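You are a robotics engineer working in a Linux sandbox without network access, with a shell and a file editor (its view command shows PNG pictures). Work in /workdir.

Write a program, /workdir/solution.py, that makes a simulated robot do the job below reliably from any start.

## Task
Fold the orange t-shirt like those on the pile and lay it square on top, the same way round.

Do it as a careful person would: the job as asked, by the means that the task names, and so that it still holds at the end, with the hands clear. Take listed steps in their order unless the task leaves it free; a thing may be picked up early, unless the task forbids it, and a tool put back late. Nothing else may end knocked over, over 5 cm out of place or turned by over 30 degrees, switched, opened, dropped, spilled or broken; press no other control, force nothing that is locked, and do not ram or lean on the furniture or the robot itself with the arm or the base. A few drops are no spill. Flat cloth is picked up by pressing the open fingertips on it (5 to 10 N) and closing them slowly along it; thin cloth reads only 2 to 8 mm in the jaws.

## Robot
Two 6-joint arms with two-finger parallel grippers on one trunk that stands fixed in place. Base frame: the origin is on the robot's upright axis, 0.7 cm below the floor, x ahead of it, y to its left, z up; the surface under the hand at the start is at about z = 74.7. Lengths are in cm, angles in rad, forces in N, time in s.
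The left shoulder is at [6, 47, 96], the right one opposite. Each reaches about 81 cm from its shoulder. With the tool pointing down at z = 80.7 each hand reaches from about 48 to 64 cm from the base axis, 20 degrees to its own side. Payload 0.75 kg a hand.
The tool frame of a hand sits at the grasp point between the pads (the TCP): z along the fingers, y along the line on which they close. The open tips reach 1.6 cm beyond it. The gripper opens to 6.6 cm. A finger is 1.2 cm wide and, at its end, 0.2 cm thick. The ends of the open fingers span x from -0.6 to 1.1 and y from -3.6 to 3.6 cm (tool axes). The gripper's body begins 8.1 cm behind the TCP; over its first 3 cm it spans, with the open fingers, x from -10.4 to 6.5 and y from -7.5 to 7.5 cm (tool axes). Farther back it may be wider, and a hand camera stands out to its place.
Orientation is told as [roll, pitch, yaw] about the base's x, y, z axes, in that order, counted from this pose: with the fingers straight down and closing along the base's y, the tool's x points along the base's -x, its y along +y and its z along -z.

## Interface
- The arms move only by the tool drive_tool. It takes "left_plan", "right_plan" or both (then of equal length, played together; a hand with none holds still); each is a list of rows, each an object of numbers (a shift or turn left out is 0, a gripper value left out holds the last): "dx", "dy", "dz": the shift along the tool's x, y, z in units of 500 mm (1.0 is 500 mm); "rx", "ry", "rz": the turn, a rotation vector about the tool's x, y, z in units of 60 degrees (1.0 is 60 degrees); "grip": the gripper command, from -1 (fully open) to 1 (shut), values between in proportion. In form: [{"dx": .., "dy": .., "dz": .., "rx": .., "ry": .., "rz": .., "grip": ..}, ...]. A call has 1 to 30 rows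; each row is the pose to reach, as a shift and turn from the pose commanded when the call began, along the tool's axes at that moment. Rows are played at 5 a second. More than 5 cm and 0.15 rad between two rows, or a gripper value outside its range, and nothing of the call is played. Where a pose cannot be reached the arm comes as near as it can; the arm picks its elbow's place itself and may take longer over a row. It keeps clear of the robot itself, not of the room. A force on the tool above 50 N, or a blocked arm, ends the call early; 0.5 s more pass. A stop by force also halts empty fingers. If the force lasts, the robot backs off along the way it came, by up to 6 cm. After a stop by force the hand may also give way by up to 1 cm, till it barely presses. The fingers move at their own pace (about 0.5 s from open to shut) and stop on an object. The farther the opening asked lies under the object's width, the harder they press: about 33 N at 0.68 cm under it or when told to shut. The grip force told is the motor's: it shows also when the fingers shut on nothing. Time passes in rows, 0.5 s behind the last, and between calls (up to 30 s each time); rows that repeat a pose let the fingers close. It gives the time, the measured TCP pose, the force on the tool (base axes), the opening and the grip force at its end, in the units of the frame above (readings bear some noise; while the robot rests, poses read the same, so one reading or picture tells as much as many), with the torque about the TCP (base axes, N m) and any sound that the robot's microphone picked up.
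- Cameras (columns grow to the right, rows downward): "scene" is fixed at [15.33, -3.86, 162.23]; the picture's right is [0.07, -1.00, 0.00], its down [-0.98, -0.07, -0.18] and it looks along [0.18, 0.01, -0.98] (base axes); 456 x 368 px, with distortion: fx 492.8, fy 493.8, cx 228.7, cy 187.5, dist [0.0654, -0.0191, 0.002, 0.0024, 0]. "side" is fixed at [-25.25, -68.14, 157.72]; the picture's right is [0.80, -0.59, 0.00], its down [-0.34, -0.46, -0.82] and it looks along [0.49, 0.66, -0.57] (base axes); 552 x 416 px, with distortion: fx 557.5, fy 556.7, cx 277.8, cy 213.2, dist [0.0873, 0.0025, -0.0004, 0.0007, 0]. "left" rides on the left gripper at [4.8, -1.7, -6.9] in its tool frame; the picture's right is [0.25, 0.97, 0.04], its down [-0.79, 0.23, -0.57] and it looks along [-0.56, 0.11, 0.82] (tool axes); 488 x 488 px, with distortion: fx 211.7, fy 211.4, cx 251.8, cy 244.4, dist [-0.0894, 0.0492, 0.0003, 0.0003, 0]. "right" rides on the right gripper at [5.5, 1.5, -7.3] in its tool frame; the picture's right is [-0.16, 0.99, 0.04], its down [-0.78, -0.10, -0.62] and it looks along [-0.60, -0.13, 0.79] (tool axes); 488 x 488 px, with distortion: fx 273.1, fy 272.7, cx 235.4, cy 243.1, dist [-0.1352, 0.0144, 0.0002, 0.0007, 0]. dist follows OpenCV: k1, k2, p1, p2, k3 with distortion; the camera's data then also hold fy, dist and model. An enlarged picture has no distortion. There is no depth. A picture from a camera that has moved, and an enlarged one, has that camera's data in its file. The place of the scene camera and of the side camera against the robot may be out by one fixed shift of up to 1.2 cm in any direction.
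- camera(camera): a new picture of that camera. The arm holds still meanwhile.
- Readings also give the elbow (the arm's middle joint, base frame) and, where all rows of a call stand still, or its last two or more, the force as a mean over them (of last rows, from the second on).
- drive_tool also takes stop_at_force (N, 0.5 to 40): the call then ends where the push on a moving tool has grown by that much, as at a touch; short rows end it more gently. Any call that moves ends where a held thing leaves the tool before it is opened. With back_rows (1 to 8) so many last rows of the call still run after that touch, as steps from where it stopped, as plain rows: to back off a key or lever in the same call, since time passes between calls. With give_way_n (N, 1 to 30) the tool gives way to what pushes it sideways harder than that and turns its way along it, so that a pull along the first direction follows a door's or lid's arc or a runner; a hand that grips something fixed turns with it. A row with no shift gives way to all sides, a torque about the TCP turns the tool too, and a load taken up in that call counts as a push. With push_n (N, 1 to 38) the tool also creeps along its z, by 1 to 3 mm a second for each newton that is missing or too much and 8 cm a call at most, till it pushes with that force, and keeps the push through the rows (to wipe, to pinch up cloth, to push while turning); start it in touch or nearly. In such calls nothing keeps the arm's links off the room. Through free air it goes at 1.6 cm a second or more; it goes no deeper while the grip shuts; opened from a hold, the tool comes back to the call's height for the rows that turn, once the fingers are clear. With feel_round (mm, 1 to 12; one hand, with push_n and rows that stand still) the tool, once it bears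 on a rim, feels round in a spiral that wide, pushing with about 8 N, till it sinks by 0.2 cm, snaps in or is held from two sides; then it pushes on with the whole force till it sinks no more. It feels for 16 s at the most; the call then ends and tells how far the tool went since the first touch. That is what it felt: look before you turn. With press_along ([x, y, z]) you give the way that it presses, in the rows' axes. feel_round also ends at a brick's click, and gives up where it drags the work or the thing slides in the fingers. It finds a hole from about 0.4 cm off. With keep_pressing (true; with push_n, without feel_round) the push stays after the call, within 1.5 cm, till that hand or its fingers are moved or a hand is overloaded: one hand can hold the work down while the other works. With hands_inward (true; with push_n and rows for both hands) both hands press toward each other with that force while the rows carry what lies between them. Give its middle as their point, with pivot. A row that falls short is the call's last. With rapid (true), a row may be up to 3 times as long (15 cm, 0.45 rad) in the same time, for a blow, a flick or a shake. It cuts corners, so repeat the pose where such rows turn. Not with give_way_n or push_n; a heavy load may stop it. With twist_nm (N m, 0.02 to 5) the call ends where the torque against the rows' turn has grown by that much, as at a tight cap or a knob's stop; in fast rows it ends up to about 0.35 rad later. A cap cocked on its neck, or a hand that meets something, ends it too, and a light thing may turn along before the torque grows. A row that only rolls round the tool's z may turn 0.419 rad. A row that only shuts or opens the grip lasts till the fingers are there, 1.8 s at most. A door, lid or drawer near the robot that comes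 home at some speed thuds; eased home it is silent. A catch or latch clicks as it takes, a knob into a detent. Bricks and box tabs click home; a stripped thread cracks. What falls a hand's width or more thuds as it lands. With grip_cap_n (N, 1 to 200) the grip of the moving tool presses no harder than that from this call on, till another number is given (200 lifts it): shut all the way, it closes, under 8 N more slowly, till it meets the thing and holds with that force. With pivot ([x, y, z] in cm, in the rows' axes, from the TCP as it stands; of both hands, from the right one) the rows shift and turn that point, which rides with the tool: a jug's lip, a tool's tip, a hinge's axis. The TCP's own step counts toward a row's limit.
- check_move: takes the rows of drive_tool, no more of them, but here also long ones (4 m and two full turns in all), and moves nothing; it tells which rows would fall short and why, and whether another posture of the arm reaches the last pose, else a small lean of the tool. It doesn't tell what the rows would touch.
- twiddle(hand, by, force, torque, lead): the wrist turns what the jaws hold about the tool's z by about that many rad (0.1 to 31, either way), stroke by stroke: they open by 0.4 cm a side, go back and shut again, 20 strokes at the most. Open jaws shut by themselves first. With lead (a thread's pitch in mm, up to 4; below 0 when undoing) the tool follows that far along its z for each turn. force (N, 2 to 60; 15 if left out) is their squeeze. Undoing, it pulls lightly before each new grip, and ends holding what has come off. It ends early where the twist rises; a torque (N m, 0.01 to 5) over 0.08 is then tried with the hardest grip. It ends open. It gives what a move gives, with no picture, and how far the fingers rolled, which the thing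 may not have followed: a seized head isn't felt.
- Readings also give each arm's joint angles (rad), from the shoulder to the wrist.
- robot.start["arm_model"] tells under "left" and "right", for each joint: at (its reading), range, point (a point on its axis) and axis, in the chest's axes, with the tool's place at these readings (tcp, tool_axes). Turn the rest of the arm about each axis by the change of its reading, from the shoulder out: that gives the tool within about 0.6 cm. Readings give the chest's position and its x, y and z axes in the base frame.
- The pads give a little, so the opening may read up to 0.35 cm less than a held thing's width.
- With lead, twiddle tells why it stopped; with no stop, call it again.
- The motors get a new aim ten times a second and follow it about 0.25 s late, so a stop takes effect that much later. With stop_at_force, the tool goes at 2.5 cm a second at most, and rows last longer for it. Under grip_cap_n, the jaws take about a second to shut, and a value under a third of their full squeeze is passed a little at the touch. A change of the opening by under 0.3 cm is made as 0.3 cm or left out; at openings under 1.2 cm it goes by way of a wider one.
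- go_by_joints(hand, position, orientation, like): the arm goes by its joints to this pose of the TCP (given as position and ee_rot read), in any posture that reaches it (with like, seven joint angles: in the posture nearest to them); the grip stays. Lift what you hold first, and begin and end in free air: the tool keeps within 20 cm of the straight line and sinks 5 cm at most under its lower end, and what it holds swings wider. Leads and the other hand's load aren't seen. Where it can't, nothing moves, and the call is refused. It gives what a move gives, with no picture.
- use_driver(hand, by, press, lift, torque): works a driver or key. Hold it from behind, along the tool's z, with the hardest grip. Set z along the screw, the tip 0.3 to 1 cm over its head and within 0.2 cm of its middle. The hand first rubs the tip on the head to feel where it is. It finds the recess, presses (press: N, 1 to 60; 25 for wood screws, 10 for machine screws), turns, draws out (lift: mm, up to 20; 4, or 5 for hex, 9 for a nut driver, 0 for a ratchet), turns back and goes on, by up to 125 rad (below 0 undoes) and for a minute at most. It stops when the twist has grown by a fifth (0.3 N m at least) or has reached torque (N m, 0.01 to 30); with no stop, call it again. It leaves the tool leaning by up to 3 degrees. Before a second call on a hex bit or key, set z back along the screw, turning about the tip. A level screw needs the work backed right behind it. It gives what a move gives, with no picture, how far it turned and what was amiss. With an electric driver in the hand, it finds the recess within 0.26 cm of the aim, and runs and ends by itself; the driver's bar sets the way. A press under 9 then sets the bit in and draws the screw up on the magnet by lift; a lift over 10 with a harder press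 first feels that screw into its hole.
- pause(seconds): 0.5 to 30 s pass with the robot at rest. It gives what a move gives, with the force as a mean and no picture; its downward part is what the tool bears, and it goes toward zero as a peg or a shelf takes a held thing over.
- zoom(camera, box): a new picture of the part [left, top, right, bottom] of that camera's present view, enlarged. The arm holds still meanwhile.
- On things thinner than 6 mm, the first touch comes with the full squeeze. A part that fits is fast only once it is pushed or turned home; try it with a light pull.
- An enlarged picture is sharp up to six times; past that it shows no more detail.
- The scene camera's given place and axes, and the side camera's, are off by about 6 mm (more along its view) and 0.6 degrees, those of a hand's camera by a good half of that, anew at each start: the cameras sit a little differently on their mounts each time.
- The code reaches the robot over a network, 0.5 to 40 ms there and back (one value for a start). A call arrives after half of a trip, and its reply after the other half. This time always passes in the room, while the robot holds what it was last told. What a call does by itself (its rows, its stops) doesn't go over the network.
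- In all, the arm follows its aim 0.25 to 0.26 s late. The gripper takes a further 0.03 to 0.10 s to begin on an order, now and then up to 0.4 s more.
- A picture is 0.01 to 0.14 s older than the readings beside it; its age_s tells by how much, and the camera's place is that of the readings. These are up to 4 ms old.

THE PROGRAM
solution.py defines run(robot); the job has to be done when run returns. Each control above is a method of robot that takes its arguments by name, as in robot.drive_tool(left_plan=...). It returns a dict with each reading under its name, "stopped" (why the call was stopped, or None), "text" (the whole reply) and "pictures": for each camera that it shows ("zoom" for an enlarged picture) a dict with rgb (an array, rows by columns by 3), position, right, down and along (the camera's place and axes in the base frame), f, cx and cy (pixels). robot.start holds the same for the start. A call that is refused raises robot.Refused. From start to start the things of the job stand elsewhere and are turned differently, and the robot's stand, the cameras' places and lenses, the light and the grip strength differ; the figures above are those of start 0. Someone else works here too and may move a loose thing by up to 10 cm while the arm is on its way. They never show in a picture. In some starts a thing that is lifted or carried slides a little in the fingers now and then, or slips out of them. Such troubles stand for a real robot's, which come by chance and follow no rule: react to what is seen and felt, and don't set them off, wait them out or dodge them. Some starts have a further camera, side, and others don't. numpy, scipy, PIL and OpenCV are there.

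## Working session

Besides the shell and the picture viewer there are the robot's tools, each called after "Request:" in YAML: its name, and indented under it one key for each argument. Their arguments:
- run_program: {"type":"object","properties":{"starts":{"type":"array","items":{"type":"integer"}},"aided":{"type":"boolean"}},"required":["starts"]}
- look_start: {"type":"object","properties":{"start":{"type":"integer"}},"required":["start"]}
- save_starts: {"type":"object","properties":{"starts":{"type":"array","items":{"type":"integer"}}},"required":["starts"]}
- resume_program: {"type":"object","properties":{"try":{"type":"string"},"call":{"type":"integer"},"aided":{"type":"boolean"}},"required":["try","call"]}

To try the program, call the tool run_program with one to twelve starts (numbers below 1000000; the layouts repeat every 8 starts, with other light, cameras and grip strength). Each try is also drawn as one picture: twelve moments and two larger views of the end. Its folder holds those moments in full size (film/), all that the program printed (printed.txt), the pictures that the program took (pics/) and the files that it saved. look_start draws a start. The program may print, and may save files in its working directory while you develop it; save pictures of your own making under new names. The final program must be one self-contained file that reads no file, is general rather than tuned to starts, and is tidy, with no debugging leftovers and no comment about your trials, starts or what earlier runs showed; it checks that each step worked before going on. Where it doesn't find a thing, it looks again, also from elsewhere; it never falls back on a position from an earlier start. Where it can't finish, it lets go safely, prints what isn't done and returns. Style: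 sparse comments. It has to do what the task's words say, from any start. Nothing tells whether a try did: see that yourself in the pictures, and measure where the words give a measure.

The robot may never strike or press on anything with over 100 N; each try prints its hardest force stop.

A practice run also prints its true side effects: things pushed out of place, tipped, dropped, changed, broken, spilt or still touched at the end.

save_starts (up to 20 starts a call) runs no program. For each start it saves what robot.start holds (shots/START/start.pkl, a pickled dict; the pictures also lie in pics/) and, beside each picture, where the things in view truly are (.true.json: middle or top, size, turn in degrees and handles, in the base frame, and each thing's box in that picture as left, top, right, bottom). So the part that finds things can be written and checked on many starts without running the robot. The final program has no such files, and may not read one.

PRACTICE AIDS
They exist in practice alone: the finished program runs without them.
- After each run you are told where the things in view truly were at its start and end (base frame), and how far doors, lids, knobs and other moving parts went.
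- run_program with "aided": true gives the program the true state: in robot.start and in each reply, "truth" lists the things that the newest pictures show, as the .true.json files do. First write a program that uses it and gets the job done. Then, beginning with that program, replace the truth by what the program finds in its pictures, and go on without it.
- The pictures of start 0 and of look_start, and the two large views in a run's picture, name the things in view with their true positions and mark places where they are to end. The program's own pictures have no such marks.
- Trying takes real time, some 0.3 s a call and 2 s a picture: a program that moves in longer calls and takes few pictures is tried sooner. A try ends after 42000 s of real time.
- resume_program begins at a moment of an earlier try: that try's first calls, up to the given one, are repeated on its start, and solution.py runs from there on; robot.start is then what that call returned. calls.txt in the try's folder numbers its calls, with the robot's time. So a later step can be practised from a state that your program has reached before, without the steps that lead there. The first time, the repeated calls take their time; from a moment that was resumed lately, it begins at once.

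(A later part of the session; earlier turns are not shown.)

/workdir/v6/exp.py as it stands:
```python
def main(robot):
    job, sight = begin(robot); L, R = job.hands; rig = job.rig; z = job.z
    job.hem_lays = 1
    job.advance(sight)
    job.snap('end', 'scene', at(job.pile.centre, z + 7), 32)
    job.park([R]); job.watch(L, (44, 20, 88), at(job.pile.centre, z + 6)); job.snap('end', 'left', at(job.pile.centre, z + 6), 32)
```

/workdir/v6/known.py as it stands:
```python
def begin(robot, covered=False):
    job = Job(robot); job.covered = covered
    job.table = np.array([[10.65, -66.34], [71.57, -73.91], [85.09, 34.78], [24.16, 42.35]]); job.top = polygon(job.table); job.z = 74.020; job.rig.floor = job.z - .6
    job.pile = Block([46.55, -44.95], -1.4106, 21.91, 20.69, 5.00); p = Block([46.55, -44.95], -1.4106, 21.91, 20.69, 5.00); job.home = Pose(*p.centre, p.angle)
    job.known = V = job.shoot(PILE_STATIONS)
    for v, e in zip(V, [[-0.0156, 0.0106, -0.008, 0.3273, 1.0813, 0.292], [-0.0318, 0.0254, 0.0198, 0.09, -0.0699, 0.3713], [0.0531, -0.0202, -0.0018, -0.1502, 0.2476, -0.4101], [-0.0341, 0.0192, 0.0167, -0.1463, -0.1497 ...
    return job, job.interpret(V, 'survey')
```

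```bash
cd /workdir/dev; cat vision.py scene.py
```

```text
SCALE = 5
X_MAX, X_MIN, Y_MAX, Y_MIN = 88, 12, 64, -72
GRID = np.stack(np.meshgrid(X_MAX - np.arange((X_MAX - X_MIN) * SCALE) / SCALE,
                            Y_MAX - np.arange((Y_MAX - Y_MIN) * SCALE) / SCALE, indexing='ij'), -1).astype('f4')


def to_world(pixels):
    return np.array([X_MAX, Y_MAX]) - np.asarray(pixels, float)[..., ::-1] / SCALE


def to_pixels(xy):
    return ((np.array([X_MAX, Y_MAX]) - np.asarray(xy, float)) * SCALE)[..., ::-1]


def sample(image, xy):
    p = to_pixels(xy)
    return ndimage.map_coordinates(image, [np.atleast_1d(p[..., 1]), np.atleast_1d(p[..., 0])], order=1, mode='nearest')


def disc(radius):
    size = 2 * int(round(radius * SCALE)) + 1
    return cv2.getStructuringElement(cv2.MORPH_ELLIPSE, (size, size))


def morph(mask, operation, radius):
    return cv2.morphologyEx(mask.astype('u1'), operation, disc(radius)) > 0


def blur(image, cm):
    return cv2.GaussianBlur(image.astype('f4'), (0, 0), cm * SCALE)


def polygon(points):
    image = np.zeros(GRID.shape[:2], 'u1')
    cv2.fillPoly(image, [np.round(to_pixels(points) * 16).astype('i4')], 1, shift=4)
    return image > 0


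def blobs(mask, least):
    labels, count = ndimage.label(mask)
    sizes = np.bincount(labels.ravel(), minlength=count + 1)
    return [labels == i for i in np.argsort(-sizes) if i and sizes[i] >= least * SCALE ** 2]


def area(mask):
    return mask.sum() / SCALE ** 2


def outline(mask):
    contour = max(cv2.findContours(mask.astype('u1'), cv2.RETR_EXTERNAL, cv2.CHAIN_APPROX_NONE)[0], key=len)
    return to_world(contour[:, 0])


def project(tile, rays):
    depth = np.maximum(rays @ np.float32(tile['along']), 1e-3)
    return [np.float32(rays @ np.float32(tile[axis]) / depth * tile['f'] + tile[centre]) for axis, centre in (('right', 'cx'), ('down', 'cy'))]


class View:
    """Enlarged pictures from one camera place, with the correction of that place."""

    def __init__(self, tiles, tool=None):
        self.tiles, self.tool = tiles, tool
        self.origin = np.array(tiles[0]['position'], float)
        self.pivot = self.origin if tool is None else tool[0]
        self.spread = np.repeat([.012, .9] if tool is None else [.07, .4], 3)
        self.error = np.zeros(6)

    def place(self, error=None):
        error = self.error if error is None else error
        spin = turn(error[:3])
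        return self.pivot + spin @ (self.origin - self.pivot) + error[3:], spin

    def ground(self, rays, z, error=None):
        centre, spin = self.place(error)
        rays = rays @ spin.T
        return centre[:2] + rays[:, :2] * (z - centre[2]) / rays[:, 2:]

    def rays(self, xy, z, error=None):
        centre, spin = self.place(error)
        return (np.column_stack([xy, np.full(len(xy), z)]) - centre) @ spin

    def flat(self, z):
        """The picture laid onto the level z, and where it shows that level."""
        rays = self.rays(GRID.reshape(-1, 2), z).astype('f4')
        free = np.ones(len(rays), bool)
        if self.tool is not None:
            pos, rot = self.tool
            fingers = np.cross(rot[:, 1], pos + rot @ [1.5, 0, TIP + .2] - self.origin)
            free = rays @ fingers * (rot[:, 0] @ fingers) > 0
        total, weight = np.zeros((*GRID.shape[:2], 3), 'f4'), np.zeros(GRID.shape[:2], 'f4')
        for tile in self.tiles:
            u, v = project(tile, rays.reshape(total.shape))
            rows, columns = tile['rgb'].shape[:2]
            inside = np.clip(np.minimum(np.minimum(u, columns - 1 - u), np.minimum(v, rows - 1 - v)) - 1, 0, 30)
            rgb = cv2.remap(cv2.GaussianBlur(tile['rgb'], (0, 0), .6), u, v, cv2.INTER_LINEAR).astype('f4')
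            inside *= free.reshape(weight.shape) & (rgb.max(2) > 2)
            shared = (inside > 0) & (weight > 0)
            if shared.sum() > 200:
                rgb *= total[shared].sum(0) / (rgb[shared] * weight[shared, None]).sum(0)
            total += rgb * inside[..., None]
            weight += inside
        return total / np.maximum(weight, 1e-6)[..., None], weight > 0

    def find_grain(self, z):
        rgb, seen = self.flat(z)
        seen = seen & (rgb.max(2) > 40)
        red = chroma(rgb)[..., 0]
        bare = morph(seen & (abs(red - np.median(red[seen])) < .17), cv2.MORPH_ERODE, .8)

        def mean(image, cm):
            return blur(image * bare, cm) / (blur(bare, cm) + 1e-4)
        grey = np.log(rgb.mean(2) + 4)
        grain = (mean(grey, .16) - mean(grey, .8)) * bare
        self.grain, self.bare, self.rgb = grain / np.sqrt(mean(grain ** 2, 2.4) + 1e-5), bare, rgb

    def classify(self, z, table):
        """Which parts of the level z show cloth, the print's green, or bare table."""
        self.rgb, seen = self.flat(z)
        self.seen = seen = morph(seen, cv2.MORPH_ERODE, .4)
        tint, light = chroma(self.rgb), self.rgb.max(2)
        sample = seen & table & (light > 40)
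        if area(sample) < 50:
            self.cloth = self.green = self.print = self.clear = sample & False
            return
        wood = sample & (tint[..., 0] < np.percentile(tint[sample, 0], 25) + .12)
        self.green = sample & (tint[..., 0] < min(np.median(tint[wood, 0]) - .15, .02)) & (tint[..., 1] > .35)
        tint -= np.median(tint[wood], 0)
        red = sample & (tint[..., 0] > .25)
        orange = np.median(tint[red], 0) if area(red) > 30 else np.array([.4, .4])
        weights = orange * [1, .25]
        share = tint @ (weights / (weights @ orange))
        cloth = morph(seen & (share > .55) & (tint[..., 0] > .12), cv2.MORPH_OPEN, .2)
        self.green = morph(morph(self.green, cv2.MORPH_CLOSE, .6), cv2.MORPH_OPEN, .4) & morph(cloth, cv2.MORPH_DILATE, 5)
        self.cloth = ndimage.binary_fill_holes(morph(cloth | self.green, cv2.MORPH_CLOSE, .3))
        self.print = morph(self.cloth & ~cloth, cv2.MORPH_OPEN, 1)
        self.clear = seen & ~self.cloth & (abs(share) < .55) & (light > .35 * np.median(light[wood]))

    def weave(self, patch, levels):
        """The cloth's fine pattern as it would look on a patch of each level; zero where the view does not show it."""
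        greys = [np.log(tile['rgb'][..., :2].sum(2, dtype='f4') + 8) for tile in self.tiles]
        coarse = .3 * self.tiles[0]['f'] / distance(self.origin, at(patch.mean((0, 1)), levels[0]))
        patterns = [cv2.GaussianBlur(grey, (0, 0), .8) - cv2.GaussianBlur(grey, (0, 0), coarse) for grey in greys]
        for z in levels:
            rays, image = np.float32(self.rays(patch.reshape(-1, 2), z)).reshape(*patch.shape[:2], 3), 0
            for tile, pattern in zip(self.tiles, patterns):
                part = cv2.remap(pattern, *project(tile, rays), cv2.INTER_LINEAR)
                image = np.where(part != 0, part, image)
            yield image / np.sqrt(cv2.GaussianBlur(image ** 2, (0, 0), 2.4) + 1e-6)

    def features(self):
        image = np.clip(128 + 45 * self.grain, 0, 255).astype('u1')
        points, looks = cv2.SIFT_create(contrastThreshold=.02, edgeThreshold=30).detectAndCompute(image, self.bare.astype('u1'))
        return to_world(np.reshape([p.pt for p in points], (-1, 2)) - .25), looks


def match_features(a, b):
    """Rough pairs of table points, found however far the views are off."""
    (spots_a, looks_a), (spots_b, looks_b) = a, b
    if min(len(spots_a), len(spots_b)) < 10:
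        return np.zeros((0, 2, 2))
    pairs = np.reshape([(spots_a[m.queryIdx], spots_b[m.trainIdx]) for m, n in cv2.BFMatcher().knnMatch(looks_a, looks_b, k=2)
                        if m.distance < .85 * n.distance], (-1, 2, 2))
    pairs = pairs[np.linalg.norm(pairs[:, 0] - pairs[:, 1], axis=1) < 16]
    if len(pairs) < 12:
        return pairs[:0]
    good = cv2.findHomography(pairs[:, 0], pairs[:, 1], cv2.RANSAC, .45)[1]
    return pairs[good[:, 0] > 0] if good is not None and good.sum() >= 12 else pairs[:0]


def match_patches(a, b, reach):
    """Exact pairs of table points in two views that agree to within reach."""
    h, w, r = 12, 20, int(reach * SCALE)
    shared = cv2.blur((a.bare & b.bare).astype('f4'), (2 * w + 1, 2 * h + 1))
    pairs = []
    for row in range(h + r, shared.shape[0] - h - r, 16):
        for column in range(w + r, shared.shape[1] - w - r, 24):
            if shared[row, column] < .9:
                continue
            score = cv2.matchTemplate(b.grain[row - h - r:row + h + r + 1, column - w - r:column + w + r + 1],
                                      a.grain[row - h:row + h + 1, column - w:column + w + 1], cv2.TM_CCOEFF_NORMED)
            _, best, _, (u, v) = cv2.minMaxLoc(score)
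            if best < .65 or not (0 < u < 2 * r and 0 < v < 2 * r):
                continue
            n = score[v - 1:v + 2, u - 1:u + 2]
            mixed = (n[2, 2] + n[0, 0] - n[0, 2] - n[2, 0]) / 4
            bend = np.array([[n[1, 0] + n[1, 2] - 2 * best, mixed], [mixed, n[0, 1] + n[2, 1] - 2 * best]])
            if np.linalg.det(bend) > 1e-5:
                fine = np.linalg.solve(bend, [(n[1, 0] - n[1, 2]) / 2, (n[0, 1] - n[2, 1]) / 2])
                pairs.append(to_world([[column, row], np.array([column + u - r, row + v - r]) + fine]))
    return np.reshape(pairs, (-1, 2, 2))


def adjust(free, links, z, z_spread, noise):
    """Correct the free views' places and the table's height so that paired points coincide."""
    links = [(a, b, a.rays(pairs[:, 0], z), b.rays(pairs[:, 1], z)) for a, b, pairs in links if len(pairs) >= 3]
    if not links:
        return z

    def residuals(x):
        errors = {v: x[6 * i:6 * i + 6] for i, v in enumerate(free)}
        gaps = []
        for a, b, rays_a, rays_b in links:
            rays = b.rays(a.ground(rays_a, x[-1], errors.get(a)), x[-1], errors.get(b))
            gaps.append((rays * rays_b[:, 2:] / rays[:, 2:] - rays_b)[:, :2])
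        gaps = np.concatenate(gaps) / [noise, 3 * noise]
        gaps /= np.sqrt(1 + soft * np.sum(gaps ** 2, axis=1, keepdims=True) ** power)
        return np.concatenate([gaps.ravel(), *[errors[v] / v.spread for v in free], [(x[-1] - z) / z_spread]])
    x = np.concatenate([*[v.error for v in free], [z]])
    for soft, power in ((1, .5), (.25, .9)):
        x = least_squares(residuals, x, x_scale='jac', max_nfev=20, ftol=1e-4).x
    for i, v in enumerate(free):
        v.error = x[6 * i:6 * i + 6]
    return x[-1]


def register(free, known, z, z_spread, rough=True):
    """Bring views into line with each other and with known ones; gives the table's height and the matched points."""
    couples = [(a, b) for i, a in enumerate(free) for b in known + free[:i]]
    for view in free:
        view.find_grain(z)
    if rough:
        found = {view: view.features() for view in known + free}
        adjust(free, [(a, b, match_features(found[a], found[b])) for a, b in couples], z, z_spread, .2)
    for reach, noise in ((2.5, .1), (1.2, .05)):
        for view in free:
            view.find_grain(z)
        links = [(a, b, match_patches(a, b, reach)) for a, b in couples]
        z = adjust(free, links, z, z_spread, noise)
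    for view in free:
        view.find_grain(z)
    return z, links
PRINT_OFFSET = 3.6
PATCH = np.moveaxis(np.mgrid[12:-12:-1 / 8, 12:-12:-1 / 8], 0, -1)


def chroma(rgb):
    logs = np.log(blur(rgb, .15) + 4)
    return logs[..., :2] - logs[..., 1:]


def frame(angle):
    return np.array([[np.cos(angle), np.sin(angle)], [-np.sin(angle), np.cos(angle)]])


def middle(mask):
    return GRID[mask].mean(0).astype(float)


def hull(points):
    return cv2.convexHull(np.float32(points))[:, 0].astype(float)


def depth_inside(corners, points):
    """How far points lie inside a convex polygon (negative: outside)."""
    edges = np.roll(corners, -1, 0) - corners
    normals = edges[:, ::-1] * [-1, 1] / np.linalg.norm(edges, axis=1, keepdims=True)
    normals *= np.sign(np.sum(normals * (corners.mean(0) - corners), axis=1, keepdims=True))
    return (np.asarray(points) @ normals.T - np.sum(normals * corners, axis=1)).min(-1)


def find_table(views, spots):
    """Corners of the table: its grain is alike in all views only as far as its top goes."""
    agree, weight = np.zeros((2, *GRID.shape[:2]), 'f4')
    for i, a in enumerate(views):
        for b in views[:i]:
            agree += a.grain * b.grain
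            weight += (a.grain ** 2 + b.grain ** 2) / 2 * (a.bare & b.bare)
    inner = polygon(hull(spots))
    slopes = np.concatenate([np.stack(np.gradient(v.grain), -1)[inner & v.bare] for v in views])
    axes = frame(wrap(heading(np.linalg.eigh(slopes.T @ slopes)[1][:, 1]), np.pi / 2))
    local, held = GRID @ axes.T, spots @ axes.T
    low, high = np.percentile(held, [8, 92], axis=0)
    steps = sum(np.linalg.norm(np.gradient(blur(np.log(v.rgb + 4), .3), axis=(0, 1)), axis=(0, 3)) * morph(v.rgb.max(2) > 0, cv2.MORPH_ERODE, 1.2)
                for v in views)
    limits = np.zeros((2, 2))
    for k in (0, 1):
        band = (local[..., 1 - k] > low[1 - k]) & (local[..., 1 - k] < high[1 - k])
        for j, (sign, begin) in enumerate(((-1, low[k]), (1, high[k]))):
            bins = np.floor(2 * sign * (local[..., k] - begin)).astype(int) + 8
            use = band & (bins >= 0)
            a, w, step = (np.convolve(np.bincount(bins[use], v[use], 400), np.ones(3), 'same') for v in (agree, weight, steps))
            end = 8 + np.argmax(((a < .3 * w) | (w < 20))[8:])
            limits[j, k] = begin + sign * (end - 15.5 + np.argmax(step[end - 8:end + 8])) / 2
    return np.array([[limits[i, 0], limits[j, 1]] for i, j in ((0, 0), (1, 0), (1, 1), (0, 1))]) @ axes


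class Block:
    """A stack of folded cloth as an upright box; angle is the heading of its collar end."""

    def __init__(self, centre, angle, length, width, height, guessed=False):
        self.centre, self.angle = np.array(centre, float), angle
        self.length, self.width, self.height = length, width, height
        self.axes, self.guessed = frame(angle), guessed

    @property
    def pose(self):
        return Pose(*self.centre, self.angle)

    def moved(self, pose, guessed=True):
        return Block(pose.origin, pose.angle, self.length, self.width, self.height, guessed)

    def corners(self, margin=0):
        half = np.array([self.length, self.width]) / 2 + margin
        return self.centre + np.array([[1, 1], [-1, 1], [-1, -1], [1, -1]]) * half @ self.axes

    def shadow(self, view, z, margin=0):
        """The part of the table that the block hides from a view."""
        eye, corners = view.place()[0], self.corners(margin)
        return hull([*corners, *(eye[:2] + (corners - eye[:2]) * (eye[2] - z) / (eye[2] - z - self.height - margin))])


def rim(view, mask):
    """Points where mask borders on bare table in a view."""
    edge = morph(mask, cv2.MORPH_DILATE, .2) & ~mask
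    return GRID[edge & view.clear][::2].astype(float)


def fit_block(views, z, guess, spread, reach=3.5):
    """The block whose outline suits all views best, and the share of the outline that lies on it."""
    start = np.array([*guess.centre, guess.angle, guess.length, guess.width, guess.height])
    x = start
    for reach, noise in ((reach, 1.), (2., .3)):
        rims = []
        for view in views:
            points = rim(view, view.cloth)
            points = points[depth_inside(Block(x[:2], *x[2:]).shadow(view, z), points) > -reach]
            rims.append(points[depth_inside(hull([*points, x[:2]]), points) < 3 * noise] if len(points) > 10 else points)

        def gaps(x):
            block = Block(x[:2], *x[2:])
            return np.concatenate([depth_inside(block.shadow(v, z), points) + .1 for v, points in zip(views, rims)])

        def residuals(x):
            g = gaps(x) / noise
            return np.concatenate([.3 * g / (1 + g ** 2) ** .4, (x - start) / spread])
        x = least_squares(residuals, x, diff_step=1e-3, x_scale=[1, 1, .1, 1, 1, 1], max_nfev=25).x
    g = gaps(x)
    return Block(x[:2], *x[2:]), np.sum(abs(g) < .7) / (len(g) + 20)


def limes(view, z, height):
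    """Middles and radii of the whole, round green prints that a view shows, taken to lie at height."""
    eye, found = view.place()[0], []
    shrink = (eye[2] - z - height) / (eye[2] - z)
    for blob in blobs(view.print, 35):
        centre, radius = cv2.minEnclosingCircle(np.float32(outline(blob)))
        if area(blob) > .72 * np.pi * radius ** 2 and view.cloth[morph(blob, cv2.MORPH_DILATE, .4)].all():
            found.append((eye[:2] + (middle(blob) - eye[:2]) * shrink, np.sqrt(area(blob) / np.pi) * shrink))
    return found


def find_block(views, z, like, near=None):
    """A folded shirt of about the size `like`, found by its print; None if no view shows one."""
    inside = np.any([v.cloth for v in views], 0) & ~np.any([v.clear for v in views], 0)
    spots, best = [], (None, .4)
    for lime, radius in (found for view in views for found in limes(view, z, like.height)):
        if any(distance(lime, s) < 3 for s in spots) or (near is not None and distance(lime, near) > 18):
            continue
        spots.append(lime)

        def placed(angle):
            return Block(lime + PRINT_OFFSET * frame(angle)[0], angle, like.length, like.width, like.height)

        def cover(block):
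            return 2 * inside[polygon(block.corners())].mean() - inside[polygon(block.corners(2))].mean()
        block = fit_block(views, z, max(map(placed, np.arange(0, 2 * np.pi, .1)), key=cover), [5, 5, .5, 2, 2, 1])[0]
        angle = block.angle + np.pi / 2 * np.round(wrap(heading(block.centre - lime) - block.angle) / (np.pi / 2))
        guess = Block(block.centre, wrap(angle), like.length, like.width, like.height)
        block, quality = fit_block(views, z, guess, [5, 5, .5, 1, 1, .5])
        if quality > best[1]:
            best = block, quality
    return best[0]


def follow_block(views, z, pile):
    """Where the pile stands with the shirt on it, given about where it should."""
    inside = np.any([v.cloth for v in views], 0) & ~np.any([v.clear for v in views], 0) & polygon(pile.corners(10))
    guesses = [Block(centre, pile.angle + spin, pile.length, pile.width, pile.height + 2.5)
               for centre in (pile.centre, middle(inside | polygon(pile.corners(-9)))) for spin in (0, -.4, .4)]
    block, quality = max((fit_block(views, z, guess, [5, 5, .5, .5, .5, .7]) for guess in guesses), key=lambda fit: fit[1])
    log('follow', quality, block.length, block.width, block.height)  #D
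    return pile.moved(block.pose, False) if quality > .3 else None


def relief(views, z, pose):
    """Heights over the table on the patch round a pose: those at which the views agree best."""
    heights, scores = np.arange(0, 15, .15), []
    for images in map(np.array, zip(*(view.weave(pose.world(PATCH), z + heights) for view in views))):
        count = np.count_nonzero(images, axis=0)
        scores.append(cv2.GaussianBlur((images.sum(0) ** 2 - (images ** 2).sum(0)) / np.maximum(count * (count - 1), 2), (0, 0), 4.5))
    return ndimage.median_filter(heights[np.argmax(scores, 0)], 11)


class Sight:
    """What one round of views shows of the shirt."""

    def __init__(self, views, z, table, pile=None):
        self.views = views
        free = [v.seen & ~polygon(pile.shadow(v, z, .8)) if pile else v.seen for v in views]
        cloth = np.any([v.cloth & f for v, f in zip(views, free)], 0) & ~np.any([v.clear for v in views], 0)
        cloth &= morph(table, cv2.MORPH_DILATE, 6)
        parts = [b for b in blobs(morph(morph(cloth, cv2.MORPH_OPEN, .3), cv2.MORPH_CLOSE, 1), 15) if area(b & table) > 15]
        self.mask = ndimage.binary_fill_holes(parts[0]) if parts else cloth & False
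        self.face_up = max(area((v.green | v.print) & f & self.mask) for v, f in zip(views, free)) > 15
        self.area = area(self.mask)
        self.depth = blur(ndimage.distance_transform_edt(self.mask) - ndimage.distance_transform_edt(~self.mask), .3) / SCALE

    def inward(self, xy, radius):
        """Direction into the cloth at a point of its outline."""
        return unit(middle((distance(GRID, xy) < radius) & self.mask) - xy)

    def tips(self):
        """Corners of the outline, the sharpest first."""
        points = outline(self.mask)
        filled = sample(cv2.filter2D(self.mask.astype('f4'), -1, disc(3) / disc(3).sum()), points)
        rank = np.argsort(np.argsort(filled))
        peaks = np.flatnonzero(rank == ndimage.minimum_filter1d(rank, 6 * SCALE, mode='wrap'))
        return points[peaks[np.argsort(rank[peaks])][:13]]

    def edge(self, start, way):
        """The last point of the cloth on a ray that starts inside it."""
        points = start + np.outer(np.arange(0, 40, .1), way)
        return points[np.argmax(sample(self.depth, points) < 0)]

    def sides_at(self, pose, places):
        """For each place along the shirt, how far the cloth goes across: to the near side and to the far side."""
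        return np.array([[pose.local(self.edge(pose.world([a, 0]), s * pose.axes[1]))[1] for s in (1, -1)] for a in places])

    def ends_at(self, pose, places, start):
        """For each place across the shirt, how far the cloth goes along: to the collar's end and to the other."""
        return np.array([[pose.local(self.edge(pose.world([start, c]), s * pose.axes[0]))[0] for s in (1, -1)] for c in places])
```

```bash
cd /workdir/dev; cat shirt.py unfold.py; cat exp.py known.py shim.py; ls /workdir/runs | tail -30
```

```text
# Half of the flat shirt: along (from the neck towards the collar's side) and across.
NAPE, NECK, SHOULDER, CUFF, UNDERCUFF, ARMPIT, HEM, HEM_MIDDLE = HALF = np.array(
    [[-1.5, 0], [0, 5.3], [-4.8, 14.7], [-14, 26.3], [-21, 21], [-19.8, 17], [-46.6, 16.5], [-46.6, 0]])
ROOM = np.array([[0, 27], [-22, 27], [-22, 17], HEM])


class Pose:
    """Where the shirt lies: its neck, and the heading from the hem to the neck."""

    def __init__(self, x, y, angle):
        self.origin, self.angle, self.axes = np.array([x, y]), wrap(angle), frame(angle)

    def world(self, points):
        return self.origin + np.asarray(points) @ self.axes

    def local(self, points):
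        return (np.asarray(points) - self.origin) @ self.axes.T

    def shifted(self, ahead, aside=0, spin=0):
        return Pose(*self.world([ahead, aside]), self.angle + spin)

    def arc(self, goal, spin):
        """Poses on the arc that leads to a point while turning by spin, its heading in their frame, and its curvature."""
        course, length = heading(goal - self.origin) - spin / 2, distance(goal, self.origin) / np.sinc(spin / 2 / np.pi)
        poses = [Pose(*self.origin + t * length * np.sinc(t * spin / 2 / np.pi) * frame(course + t * spin / 2)[0], self.angle + t * spin)
                 for t in np.linspace(0, 1, int(max(length / 1.5, abs(spin) / .11)) + 2)]
        return poses, course - self.angle, spin / max(length, .1)


def along(corners, side=1):
    """Points one centimetre apart on a run of the half outline, each with its outward normal."""
    rows = []
    for a, b in zip(corners, corners[1:]):
        count = max(1, int(round(distance(a, b))))
        rows += [[a + (b - a) * (i + .5) / count, unit(b - a)[::-1] * [1, -1]] for i in range(count)]
    return np.array(rows) * [1, side]


def misfit(sight, pose, marks):
    """Distance of each mark from the outline, the more where the outline faces another way."""
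    points, normals = pose.world(marks[:, 0]), marks[:, 1] @ pose.axes
    facing = (sample(sight.depth, points - normals) - sample(sight.depth, points + normals)) / 2
    return np.hypot(sample(sight.depth, points), 2 * (1 - facing))


def refine(sight, pose, marks):
    x = [*pose.origin, pose.angle]
    for noise in (2, .8):
        x = least_squares(lambda x: sample(sight.depth, Pose(*x).world(marks[:, 0])), x, loss='cauchy', f_scale=noise,
                          x_scale=[1, 1, .04], diff_step=1e-3, max_nfev=30).x
    return Pose(*x)


class Side:
    """One side of the shirt, from its hem corner to its cuff; sign is that of its across values."""

    def __init__(self, pose, sign, cuff, hem, sleeve):
        self.pose, self.sign, self.cuff, self.hem, self.sleeve = pose, sign, cuff, hem, sleeve


def find_sides(sight):
    """Stretches of the outline that run straight from a corner to an armpit and on round a sleeve."""
    ring = ndimage.gaussian_filter1d(outline(sight.mask), 2, axis=0, mode='wrap')
    sides = []
    for tip in sight.tips():
        for way in (1, -1):
            run = np.roll(ring, -np.argmin(distance(ring, tip)), 0)[::way]
            lengths = np.cumsum(distance(run, np.roll(run, 1, 0)))
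            run = np.column_stack([np.interp(np.arange(0, 60, .5), lengths, values) for values in run.T])
            seam = run[10:36]
            axis = np.linalg.svd(seam - seam.mean(0))[2][0]
            axes = frame(heading(axis * np.sign(axis @ (seam[-1] - seam[0]))))
            sign = -np.sign(np.sum(sample(sight.depth, seam + axes[1]) - sample(sight.depth, seam - axes[1])))
            corner = seam.mean(0) + axes[0] * ((tip - seam.mean(0)) @ axes[0])
            pose = Pose(*(corner - HEM * [1, sign] @ axes), heading(axes[0]))
            a, c = (pose.local(run) * [1, sign]).T
            top = 44 + np.argmax((c + .25 * a)[44:105])
            armpit = np.argmax(c[42:74] - c[32:64] > 3) + 32
            straight = np.ptp(c[10:36]) < 1.5 and -5 < c[0] - HEM[1] < 2.5
            sleeve = c[armpit + 10] - c[armpit] > 3 and top - armpit < 44 and 21 < c[top] < 33 and -28 < a[top] < -7
            if straight and sleeve and all(distance(run[top], s.cuff) > 4 or s.sign != sign for s in sides):
                sides.append(Side(pose, sign, run[top], tip, run[top + 10]))
    return sides


class Body:
    """A shirt whose hem and side seams lie flat; lists hold its left and its right part, seen from the hem."""

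    def __init__(self, sight, pose, marks):
        self.pose = pose
        ring = outline(sight.mask)
        a, c = pose.local(ring).T
        self.hems = [ring[np.argmax(s * c - a - 99 * (a > -36))] for s in (1, -1)]
        self.cuffs = [ring[np.argmax(s * c + .25 * a - 99 * (a < -28))] for s in (1, -1)]
        self.spans = abs(pose.local(self.cuffs)[:, 1])
        shoulders = np.concatenate([along([NECK, SHOULDER], s) for s in (1, -1)])
        self.lacking = -sample(sight.depth, pose.world(shoulders[:, 0])).reshape(2, -1).mean(1)
        tops = sight.ends_at(pose, np.outer((1, -1), (4, 5, 6, 12, 13, 14)).ravel(), -24)[:, 0].reshape(2, 2, 3).mean(2)
        self.slopes = tops[:, 0] - tops[:, 1]
        self.surplus = area(sight.mask & ~morph(polygon(pose.world([*ROOM, *ROOM[::-1] * [1, -1]])), cv2.MORPH_DILATE, 2))
        self.fit = np.mean(misfit(sight, pose, marks) < 1.8) - self.surplus / 200


def find_body(sight):
    """The flat body between two corners that lie a hem's width apart, or None."""
    marks = np.concatenate([along([ARMPIT - [6, 0], HEM, HEM_MIDDLE], s) for s in (1, -1)])
    bodies = []
    for left, right in permutations(sight.tips(), 2):
        if 26 < distance(left, right) < 39:
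            angle = heading(left - right) - np.pi / 2
            bodies.append(Body(sight, refine(sight, Pose(*(left + right) / 2 - HEM[0] * frame(angle)[0], angle), marks), marks))
    return max((body for body in bodies if body.fit > .55), key=lambda body: body.fit, default=None)
HANG = 55
HEM_SPAN = 28
APART = np.array([.5, -.5])


class Spreader(Bench):
    """Getting the shirt to lie open and face down, its hem towards the robot."""

    def grip_at(self, sight, tip):
        way = sight.inward(tip, 5)
        return tip + BITE * way, way

    def spare(self, hand, sight, tip):
        """How well the hand gets to a tip; negative if it cannot pinch there, or has kept missing there."""
        spot, way = self.grip_at(sight, tip)
        hopeless = (depth_inside(self.table, spot) < 1.5 or depth_inside(self.pile.corners(), [spot, spot - 5 * way]).max() > -4.5
                    or sum(distance(spot, miss) < 3.5 for miss in self.misses) > 2)
        return -1 if hopeless or self.pinch_rot(hand, spot, way) is None else 71 - distance(spot, hand.shoulder[:2])

    def trail(self, hand, sight, tip):
        """Lift the shirt by one tip and lower it halfway, so that its lowest tip lies free; gives the way it went."""
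        self.pinch({hand: self.grip_at(sight, tip)}, gap=5.6)
        start, way = np.array([max(self.near_edge(0) + 16, 40), -4 * hand.side]), np.array([0, hand.side])
        rot = upright(hand.outward(start))
        self.carry(*({hand: pose} for pose in (
            (hand.pos + 22 * UP, upright(hand.yaw)), (at(start, self.z + HANG + 6), rot), (None, None),
            (at(start, self.z + HANG - 1), rot), (at(start + 25 * way, self.z + HANG - 24), rot))))
        return way

    def drop(self, hand, way):
        self.carry({hand: (at(hand.pos[:2] + (10 if hand is self.left else 2) * way, self.z + 9), None)})
        self.let_go([hand], JAWS)
        self.lead = -way

    def pair(self, xs, ys, heights):
        """Poses of both hands with their fingertips at these places over the table."""
        places = np.broadcast_arrays(xs, ys, heights)
        return {h: (np.array([x, y, self.z + TIP + height]), upright(h.turned)) for h, x, y, height in zip(self.hands, *places)}

    def line_of_hands(self):
        return wrap(heading(self.left.pos - self.right.pos) - np.pi / 2)

    def wheel(self, centre, span, height, angle=0):
        """Raise both hands and turn the line between them, till it runs across that heading."""
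        a, b = (h.pos[:2] for h in self.hands)
        first, last = np.array([*(a + b) / 2, distance(a, b), self.line_of_hands()]), np.array([*centre, span, angle])
        stages = [{}, {}, {}, {}]
        for hand in self.hands:
            shares = np.array([0, .3, .65, 1])
            spots = [p[:2] + hand.side * p[2] / 2 * frame(p[3])[1] for p in first + np.outer(shares, last - first)]
            rolls = np.interp(shares, (0, 1), [wrap(hand.yaw - hand.outward(spots[0])), wrap(hand.turned - hand.outward(spots[-1]))])
            for stage, spot, roll, level in zip(stages, spots, rolls, (14, .72 * height, height, height)):
                stage[hand] = at(spot, max(hand.pos[2], self.z + TIP + level)), upright(hand.outward(spot) + roll)
        self.carry(*stages)

    def lay_taut(self):
        """Stretch the held shirt between the hands and lay it down towards the robot."""
        for hand in self.hands:
            hand.turned = np.clip(wrap(hand.yaw - self.line_of_hands() + hand.side * .6), -1.1, 1.1) - hand.side * .6
        self.wheel((57, 0), 38, 42)
        for span in np.arange(42, 58, 3):
            self.carry(self.pair(57, span * APART, 42))
            reached = distance(self.left.seen_pos, self.right.seen_pos)
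            log('span %.1f reached %.1f' % (span, reached))  #D
            if span - reached > 2.6:
                break
        self.peek('taut')  #D
        ys, near = (reached - 1) * APART, max(self.near_edge(-25, 25) + 4, 28.5)
        self.carry(*(self.pair(x, ys, height) for x, height in ((70, 39), (58, 27), (near + 6, 6), (near + 1, 3), (near, 1.8))), rapid=True)
        self.let_go(self.hands)
        self.lead = np.array([1, 0])

    def spread(self, hand, sight, tip):
        """Hold the shirt by this tip and by the one that then hangs lowest, and lay it down taut."""
        other = self.right if hand is self.left else self.left
        self.park([other])
        way = self.trail(hand, sight, tip)
        sight = self.glance('trail')
        tip = min(sight.tips(), key=lambda p: p @ way)
        if self.spare(other, sight, tip) < 0 or distance(tip, hand.pos[:2]) < 14:
            return self.drop(hand, way)
        self.pinch({other: self.grip_at(sight, tip)}, gap=5.6)
        self.lay_taut()

    def take_tips(self, sight, tips):
        """Pinch the first tip with the left hand and the second with the right; False if they cannot."""
        ahead, abreast = unit(tips[0] - tips[1])
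        if abreast < -.25 or min(self.spare(h, sight, tip) for h, tip in zip(self.hands, tips)) < 0:
            return False
        grips = {h: self.grip_at(sight, tip) for h, tip in zip(self.hands, tips)}
        if abreast < .35:
            near = self.right if ahead > 0 else self.left
            self.pinch({near: grips.pop(near)}, gap=5.2)
            self.carry({near: (near.pos + [1, 8 * near.side, 5], None)})
        self.pinch(grips, gap=5.2)
        return True

    def lay_by_hem(self):
        """Hang the shirt from its hem corners, swing it out and lay it down towards the robot."""
        for hand in self.hands:
            hand.turned = np.copysign(np.pi / 2, wrap(hand.yaw - self.line_of_hands()))
        x = self.hem_line + 2.8
        self.wheel((54, 0), HEM_SPAN + 1.5, 52)
        self.peek('hung')  #D
        path = (54, 52), (54, 52), *[(69.5, 49.5)] * 2, (57.5, 32.5), (x + 5, 6.5), (x + 1, 3.5)
        self.carry(*(self.pair(x, (HEM_SPAN + .03 * height) * APART, height) for x, height in path), step=5.3, rapid=True)
        self.rig.steer(self.pair(x, HEM_SPAN * APART, 1.5), step=2)

    def change_hands(self):
        """Set the hem down along the line between the arms, and let each hand take the other's corner."""
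        xs = np.array([54, max(self.near_edge(-3, 20) + 5, 30)])
        for hand, x in zip(self.hands, xs):
            out = hand.outward((x, -2))
            hand.turned = out + np.clip(np.copysign(np.pi / 2, wrap(hand.yaw - self.line_of_hands())) - np.pi / 2 - out, -2.4, 2.4)
        self.wheel((xs.mean(), 19), np.ptp(xs), 46, -np.pi / 2)
        self.carry(self.pair(xs, 22, 21), self.pair(xs, 3, 5), self.pair(xs, -2, 1.8))
        self.let_go(self.hands)
        sight = self.look('across')
        tips = [min(sight.tips(), key=lambda tip: distance(tip, (x, -5))) for x in (xs[1] - 3, xs[0] + 3)]
        expect(distance(*tips) > 20 and self.take_tips(sight, tips), 'the hem corners do not lie free')

    def open_out(self, face_up):
        """With the hem corners in hand, lay the shirt flat on its front."""
        if not face_up:
            self.lay_by_hem()
        if face_up or self.glance('face').face_up:
            self.change_hands()
            self.lay_by_hem()
        self.rig.move({h: [(None, None, opening(2.5)), (h.pos + [-1.5, 3.5 * h.side, .5], None)] for h in self.hands}, step=1.2)
        self.let_go(self.hands)
        self.lead = np.array([1, 0])

    def loosen(self, sight, sides):
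        """One step towards two known corners that the hands can take."""
        def nearer(tip):
            return max(self.hands, key=lambda h: self.spare(h, sight, tip) + .01 * h.side * tip[1])

        def handy(tips):
            return [tip for tip in tips if self.spare(nearer(tip), sight, tip) > 0]
        cuffs, tips = handy(side.cuff for side in sides), handy(sight.tips()) or handy(outline(sight.mask)[::4 * SCALE])
        expect(tips, 'the shirt lies out of reach', Failed)
        if self.lead is None and not cuffs:
            hand = self.left if self.spare(self.left, sight, tips[0]) > 3 else nearer(tips[0])
            return self.drop(hand, self.trail(hand, sight, tips[0]))
        tip = cuffs[0] if cuffs else max(tips[:5], key=lambda t: t @ self.lead)
        self.spread(nearer(tip), sight, tip)
def main(robot):
    job, sight = begin(robot); L, R = job.hands; rig = job.rig; z = job.z
    job.bring_together = lambda pose: (sight, *job.packet(sight, pose))
    job.lay_on_pile(Pose(40, 22, np.pi))
    job.check_top()
def begin(robot, covered=False):
    job = Job(robot); job.covered = covered
    job.table = np.array([[21.98, -58.19], [73.3, -57.89], [72.65, 52.38], [21.33, 52.08]]); job.top = polygon(job.table); job.z = 73.850; job.rig.floor = job.z - .6
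    job.pile = Block([40.37, -16.54], -0.0414, 21.36, 19.71, 5.18); p = Block([53.48, -19.93], -0.0285, 21.48, 19.90, 5.64); job.home = Pose(*p.centre, p.angle)
    job.known = V = job.shoot(PILE_STATIONS)
    for v, e in zip(V, [[-0.0091, -0.0094, 0.0026, 0.4377, 0.9684, -0.3013], [0.0203, 0.0073, 0.015, 0.1116, -0.1072, 0.1138], [0.0379, 0.0397, 0.0527, -0.0711, -0.0933, 0.2362], [0.0175, 0.0086, 0.0169, 0.0245, -0.2212, -0.0257], [0.029, 0.0403, 0.0554, -0.0978, -0.2178, 0.131], [0.009, 0.0089, 0.0185, -0.0522, -0.0981, -0.0641], [0.0214, 0.0478, 0.0483, 0.147, -0.2159, 0.0778], [0.0486, 0.0144, 0.0467, -0.0536, 0.2752, 0.1136], [0.0635, 0.0069, 0.0488, -0.0949, 0.4871, 0.1155]]): v.error = np.array(e); v.find_grain(job.z)
    return job, job.interpret(V, 'survey')
class Shim:
    def __init__(self, robot):
        self._r = robot
        self.start = {'chest position': [0, 0, 96], **robot.start}
        self.start['arm_model'] = {n: {'point': [None, [6, 47 * s, 0]]} for n, s in (('left', 1), ('right', -1))}
        self.start['pictures'] = {k: {'rgb': np.zeros(s)} for k, s in (('scene', (368, 456)), ('left', (488, 488)), ('right', (488, 488)), ('side', (416, 552)))}
        log('start keys', list(robot.start))
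    def __getattr__(self, k): return getattr(self._r, k)


def run(robot):
    try: main(Shim(robot))
    except Exception:
        import traceback; log(traceback.format_exc()); print(traceback.format_exc()[-150:])
    pickle.dump(TRACK, open('track.pkl', 'wb')); log('real', time.time() - T0)
043_start89
044_start91
045_start91
046_start91
047_start91
048_start100
048_start101
048_start102
048_start103
048_start104
048_start105
048_start106
048_start107
048_start96
048_start97
048_start98
048_start99
049_start108
049_start109
049_start110
049_start111
049_start112
049_start113
049_start114
049_start115
049_start116
049_start117
049_start118
049_start119
050_start109
```

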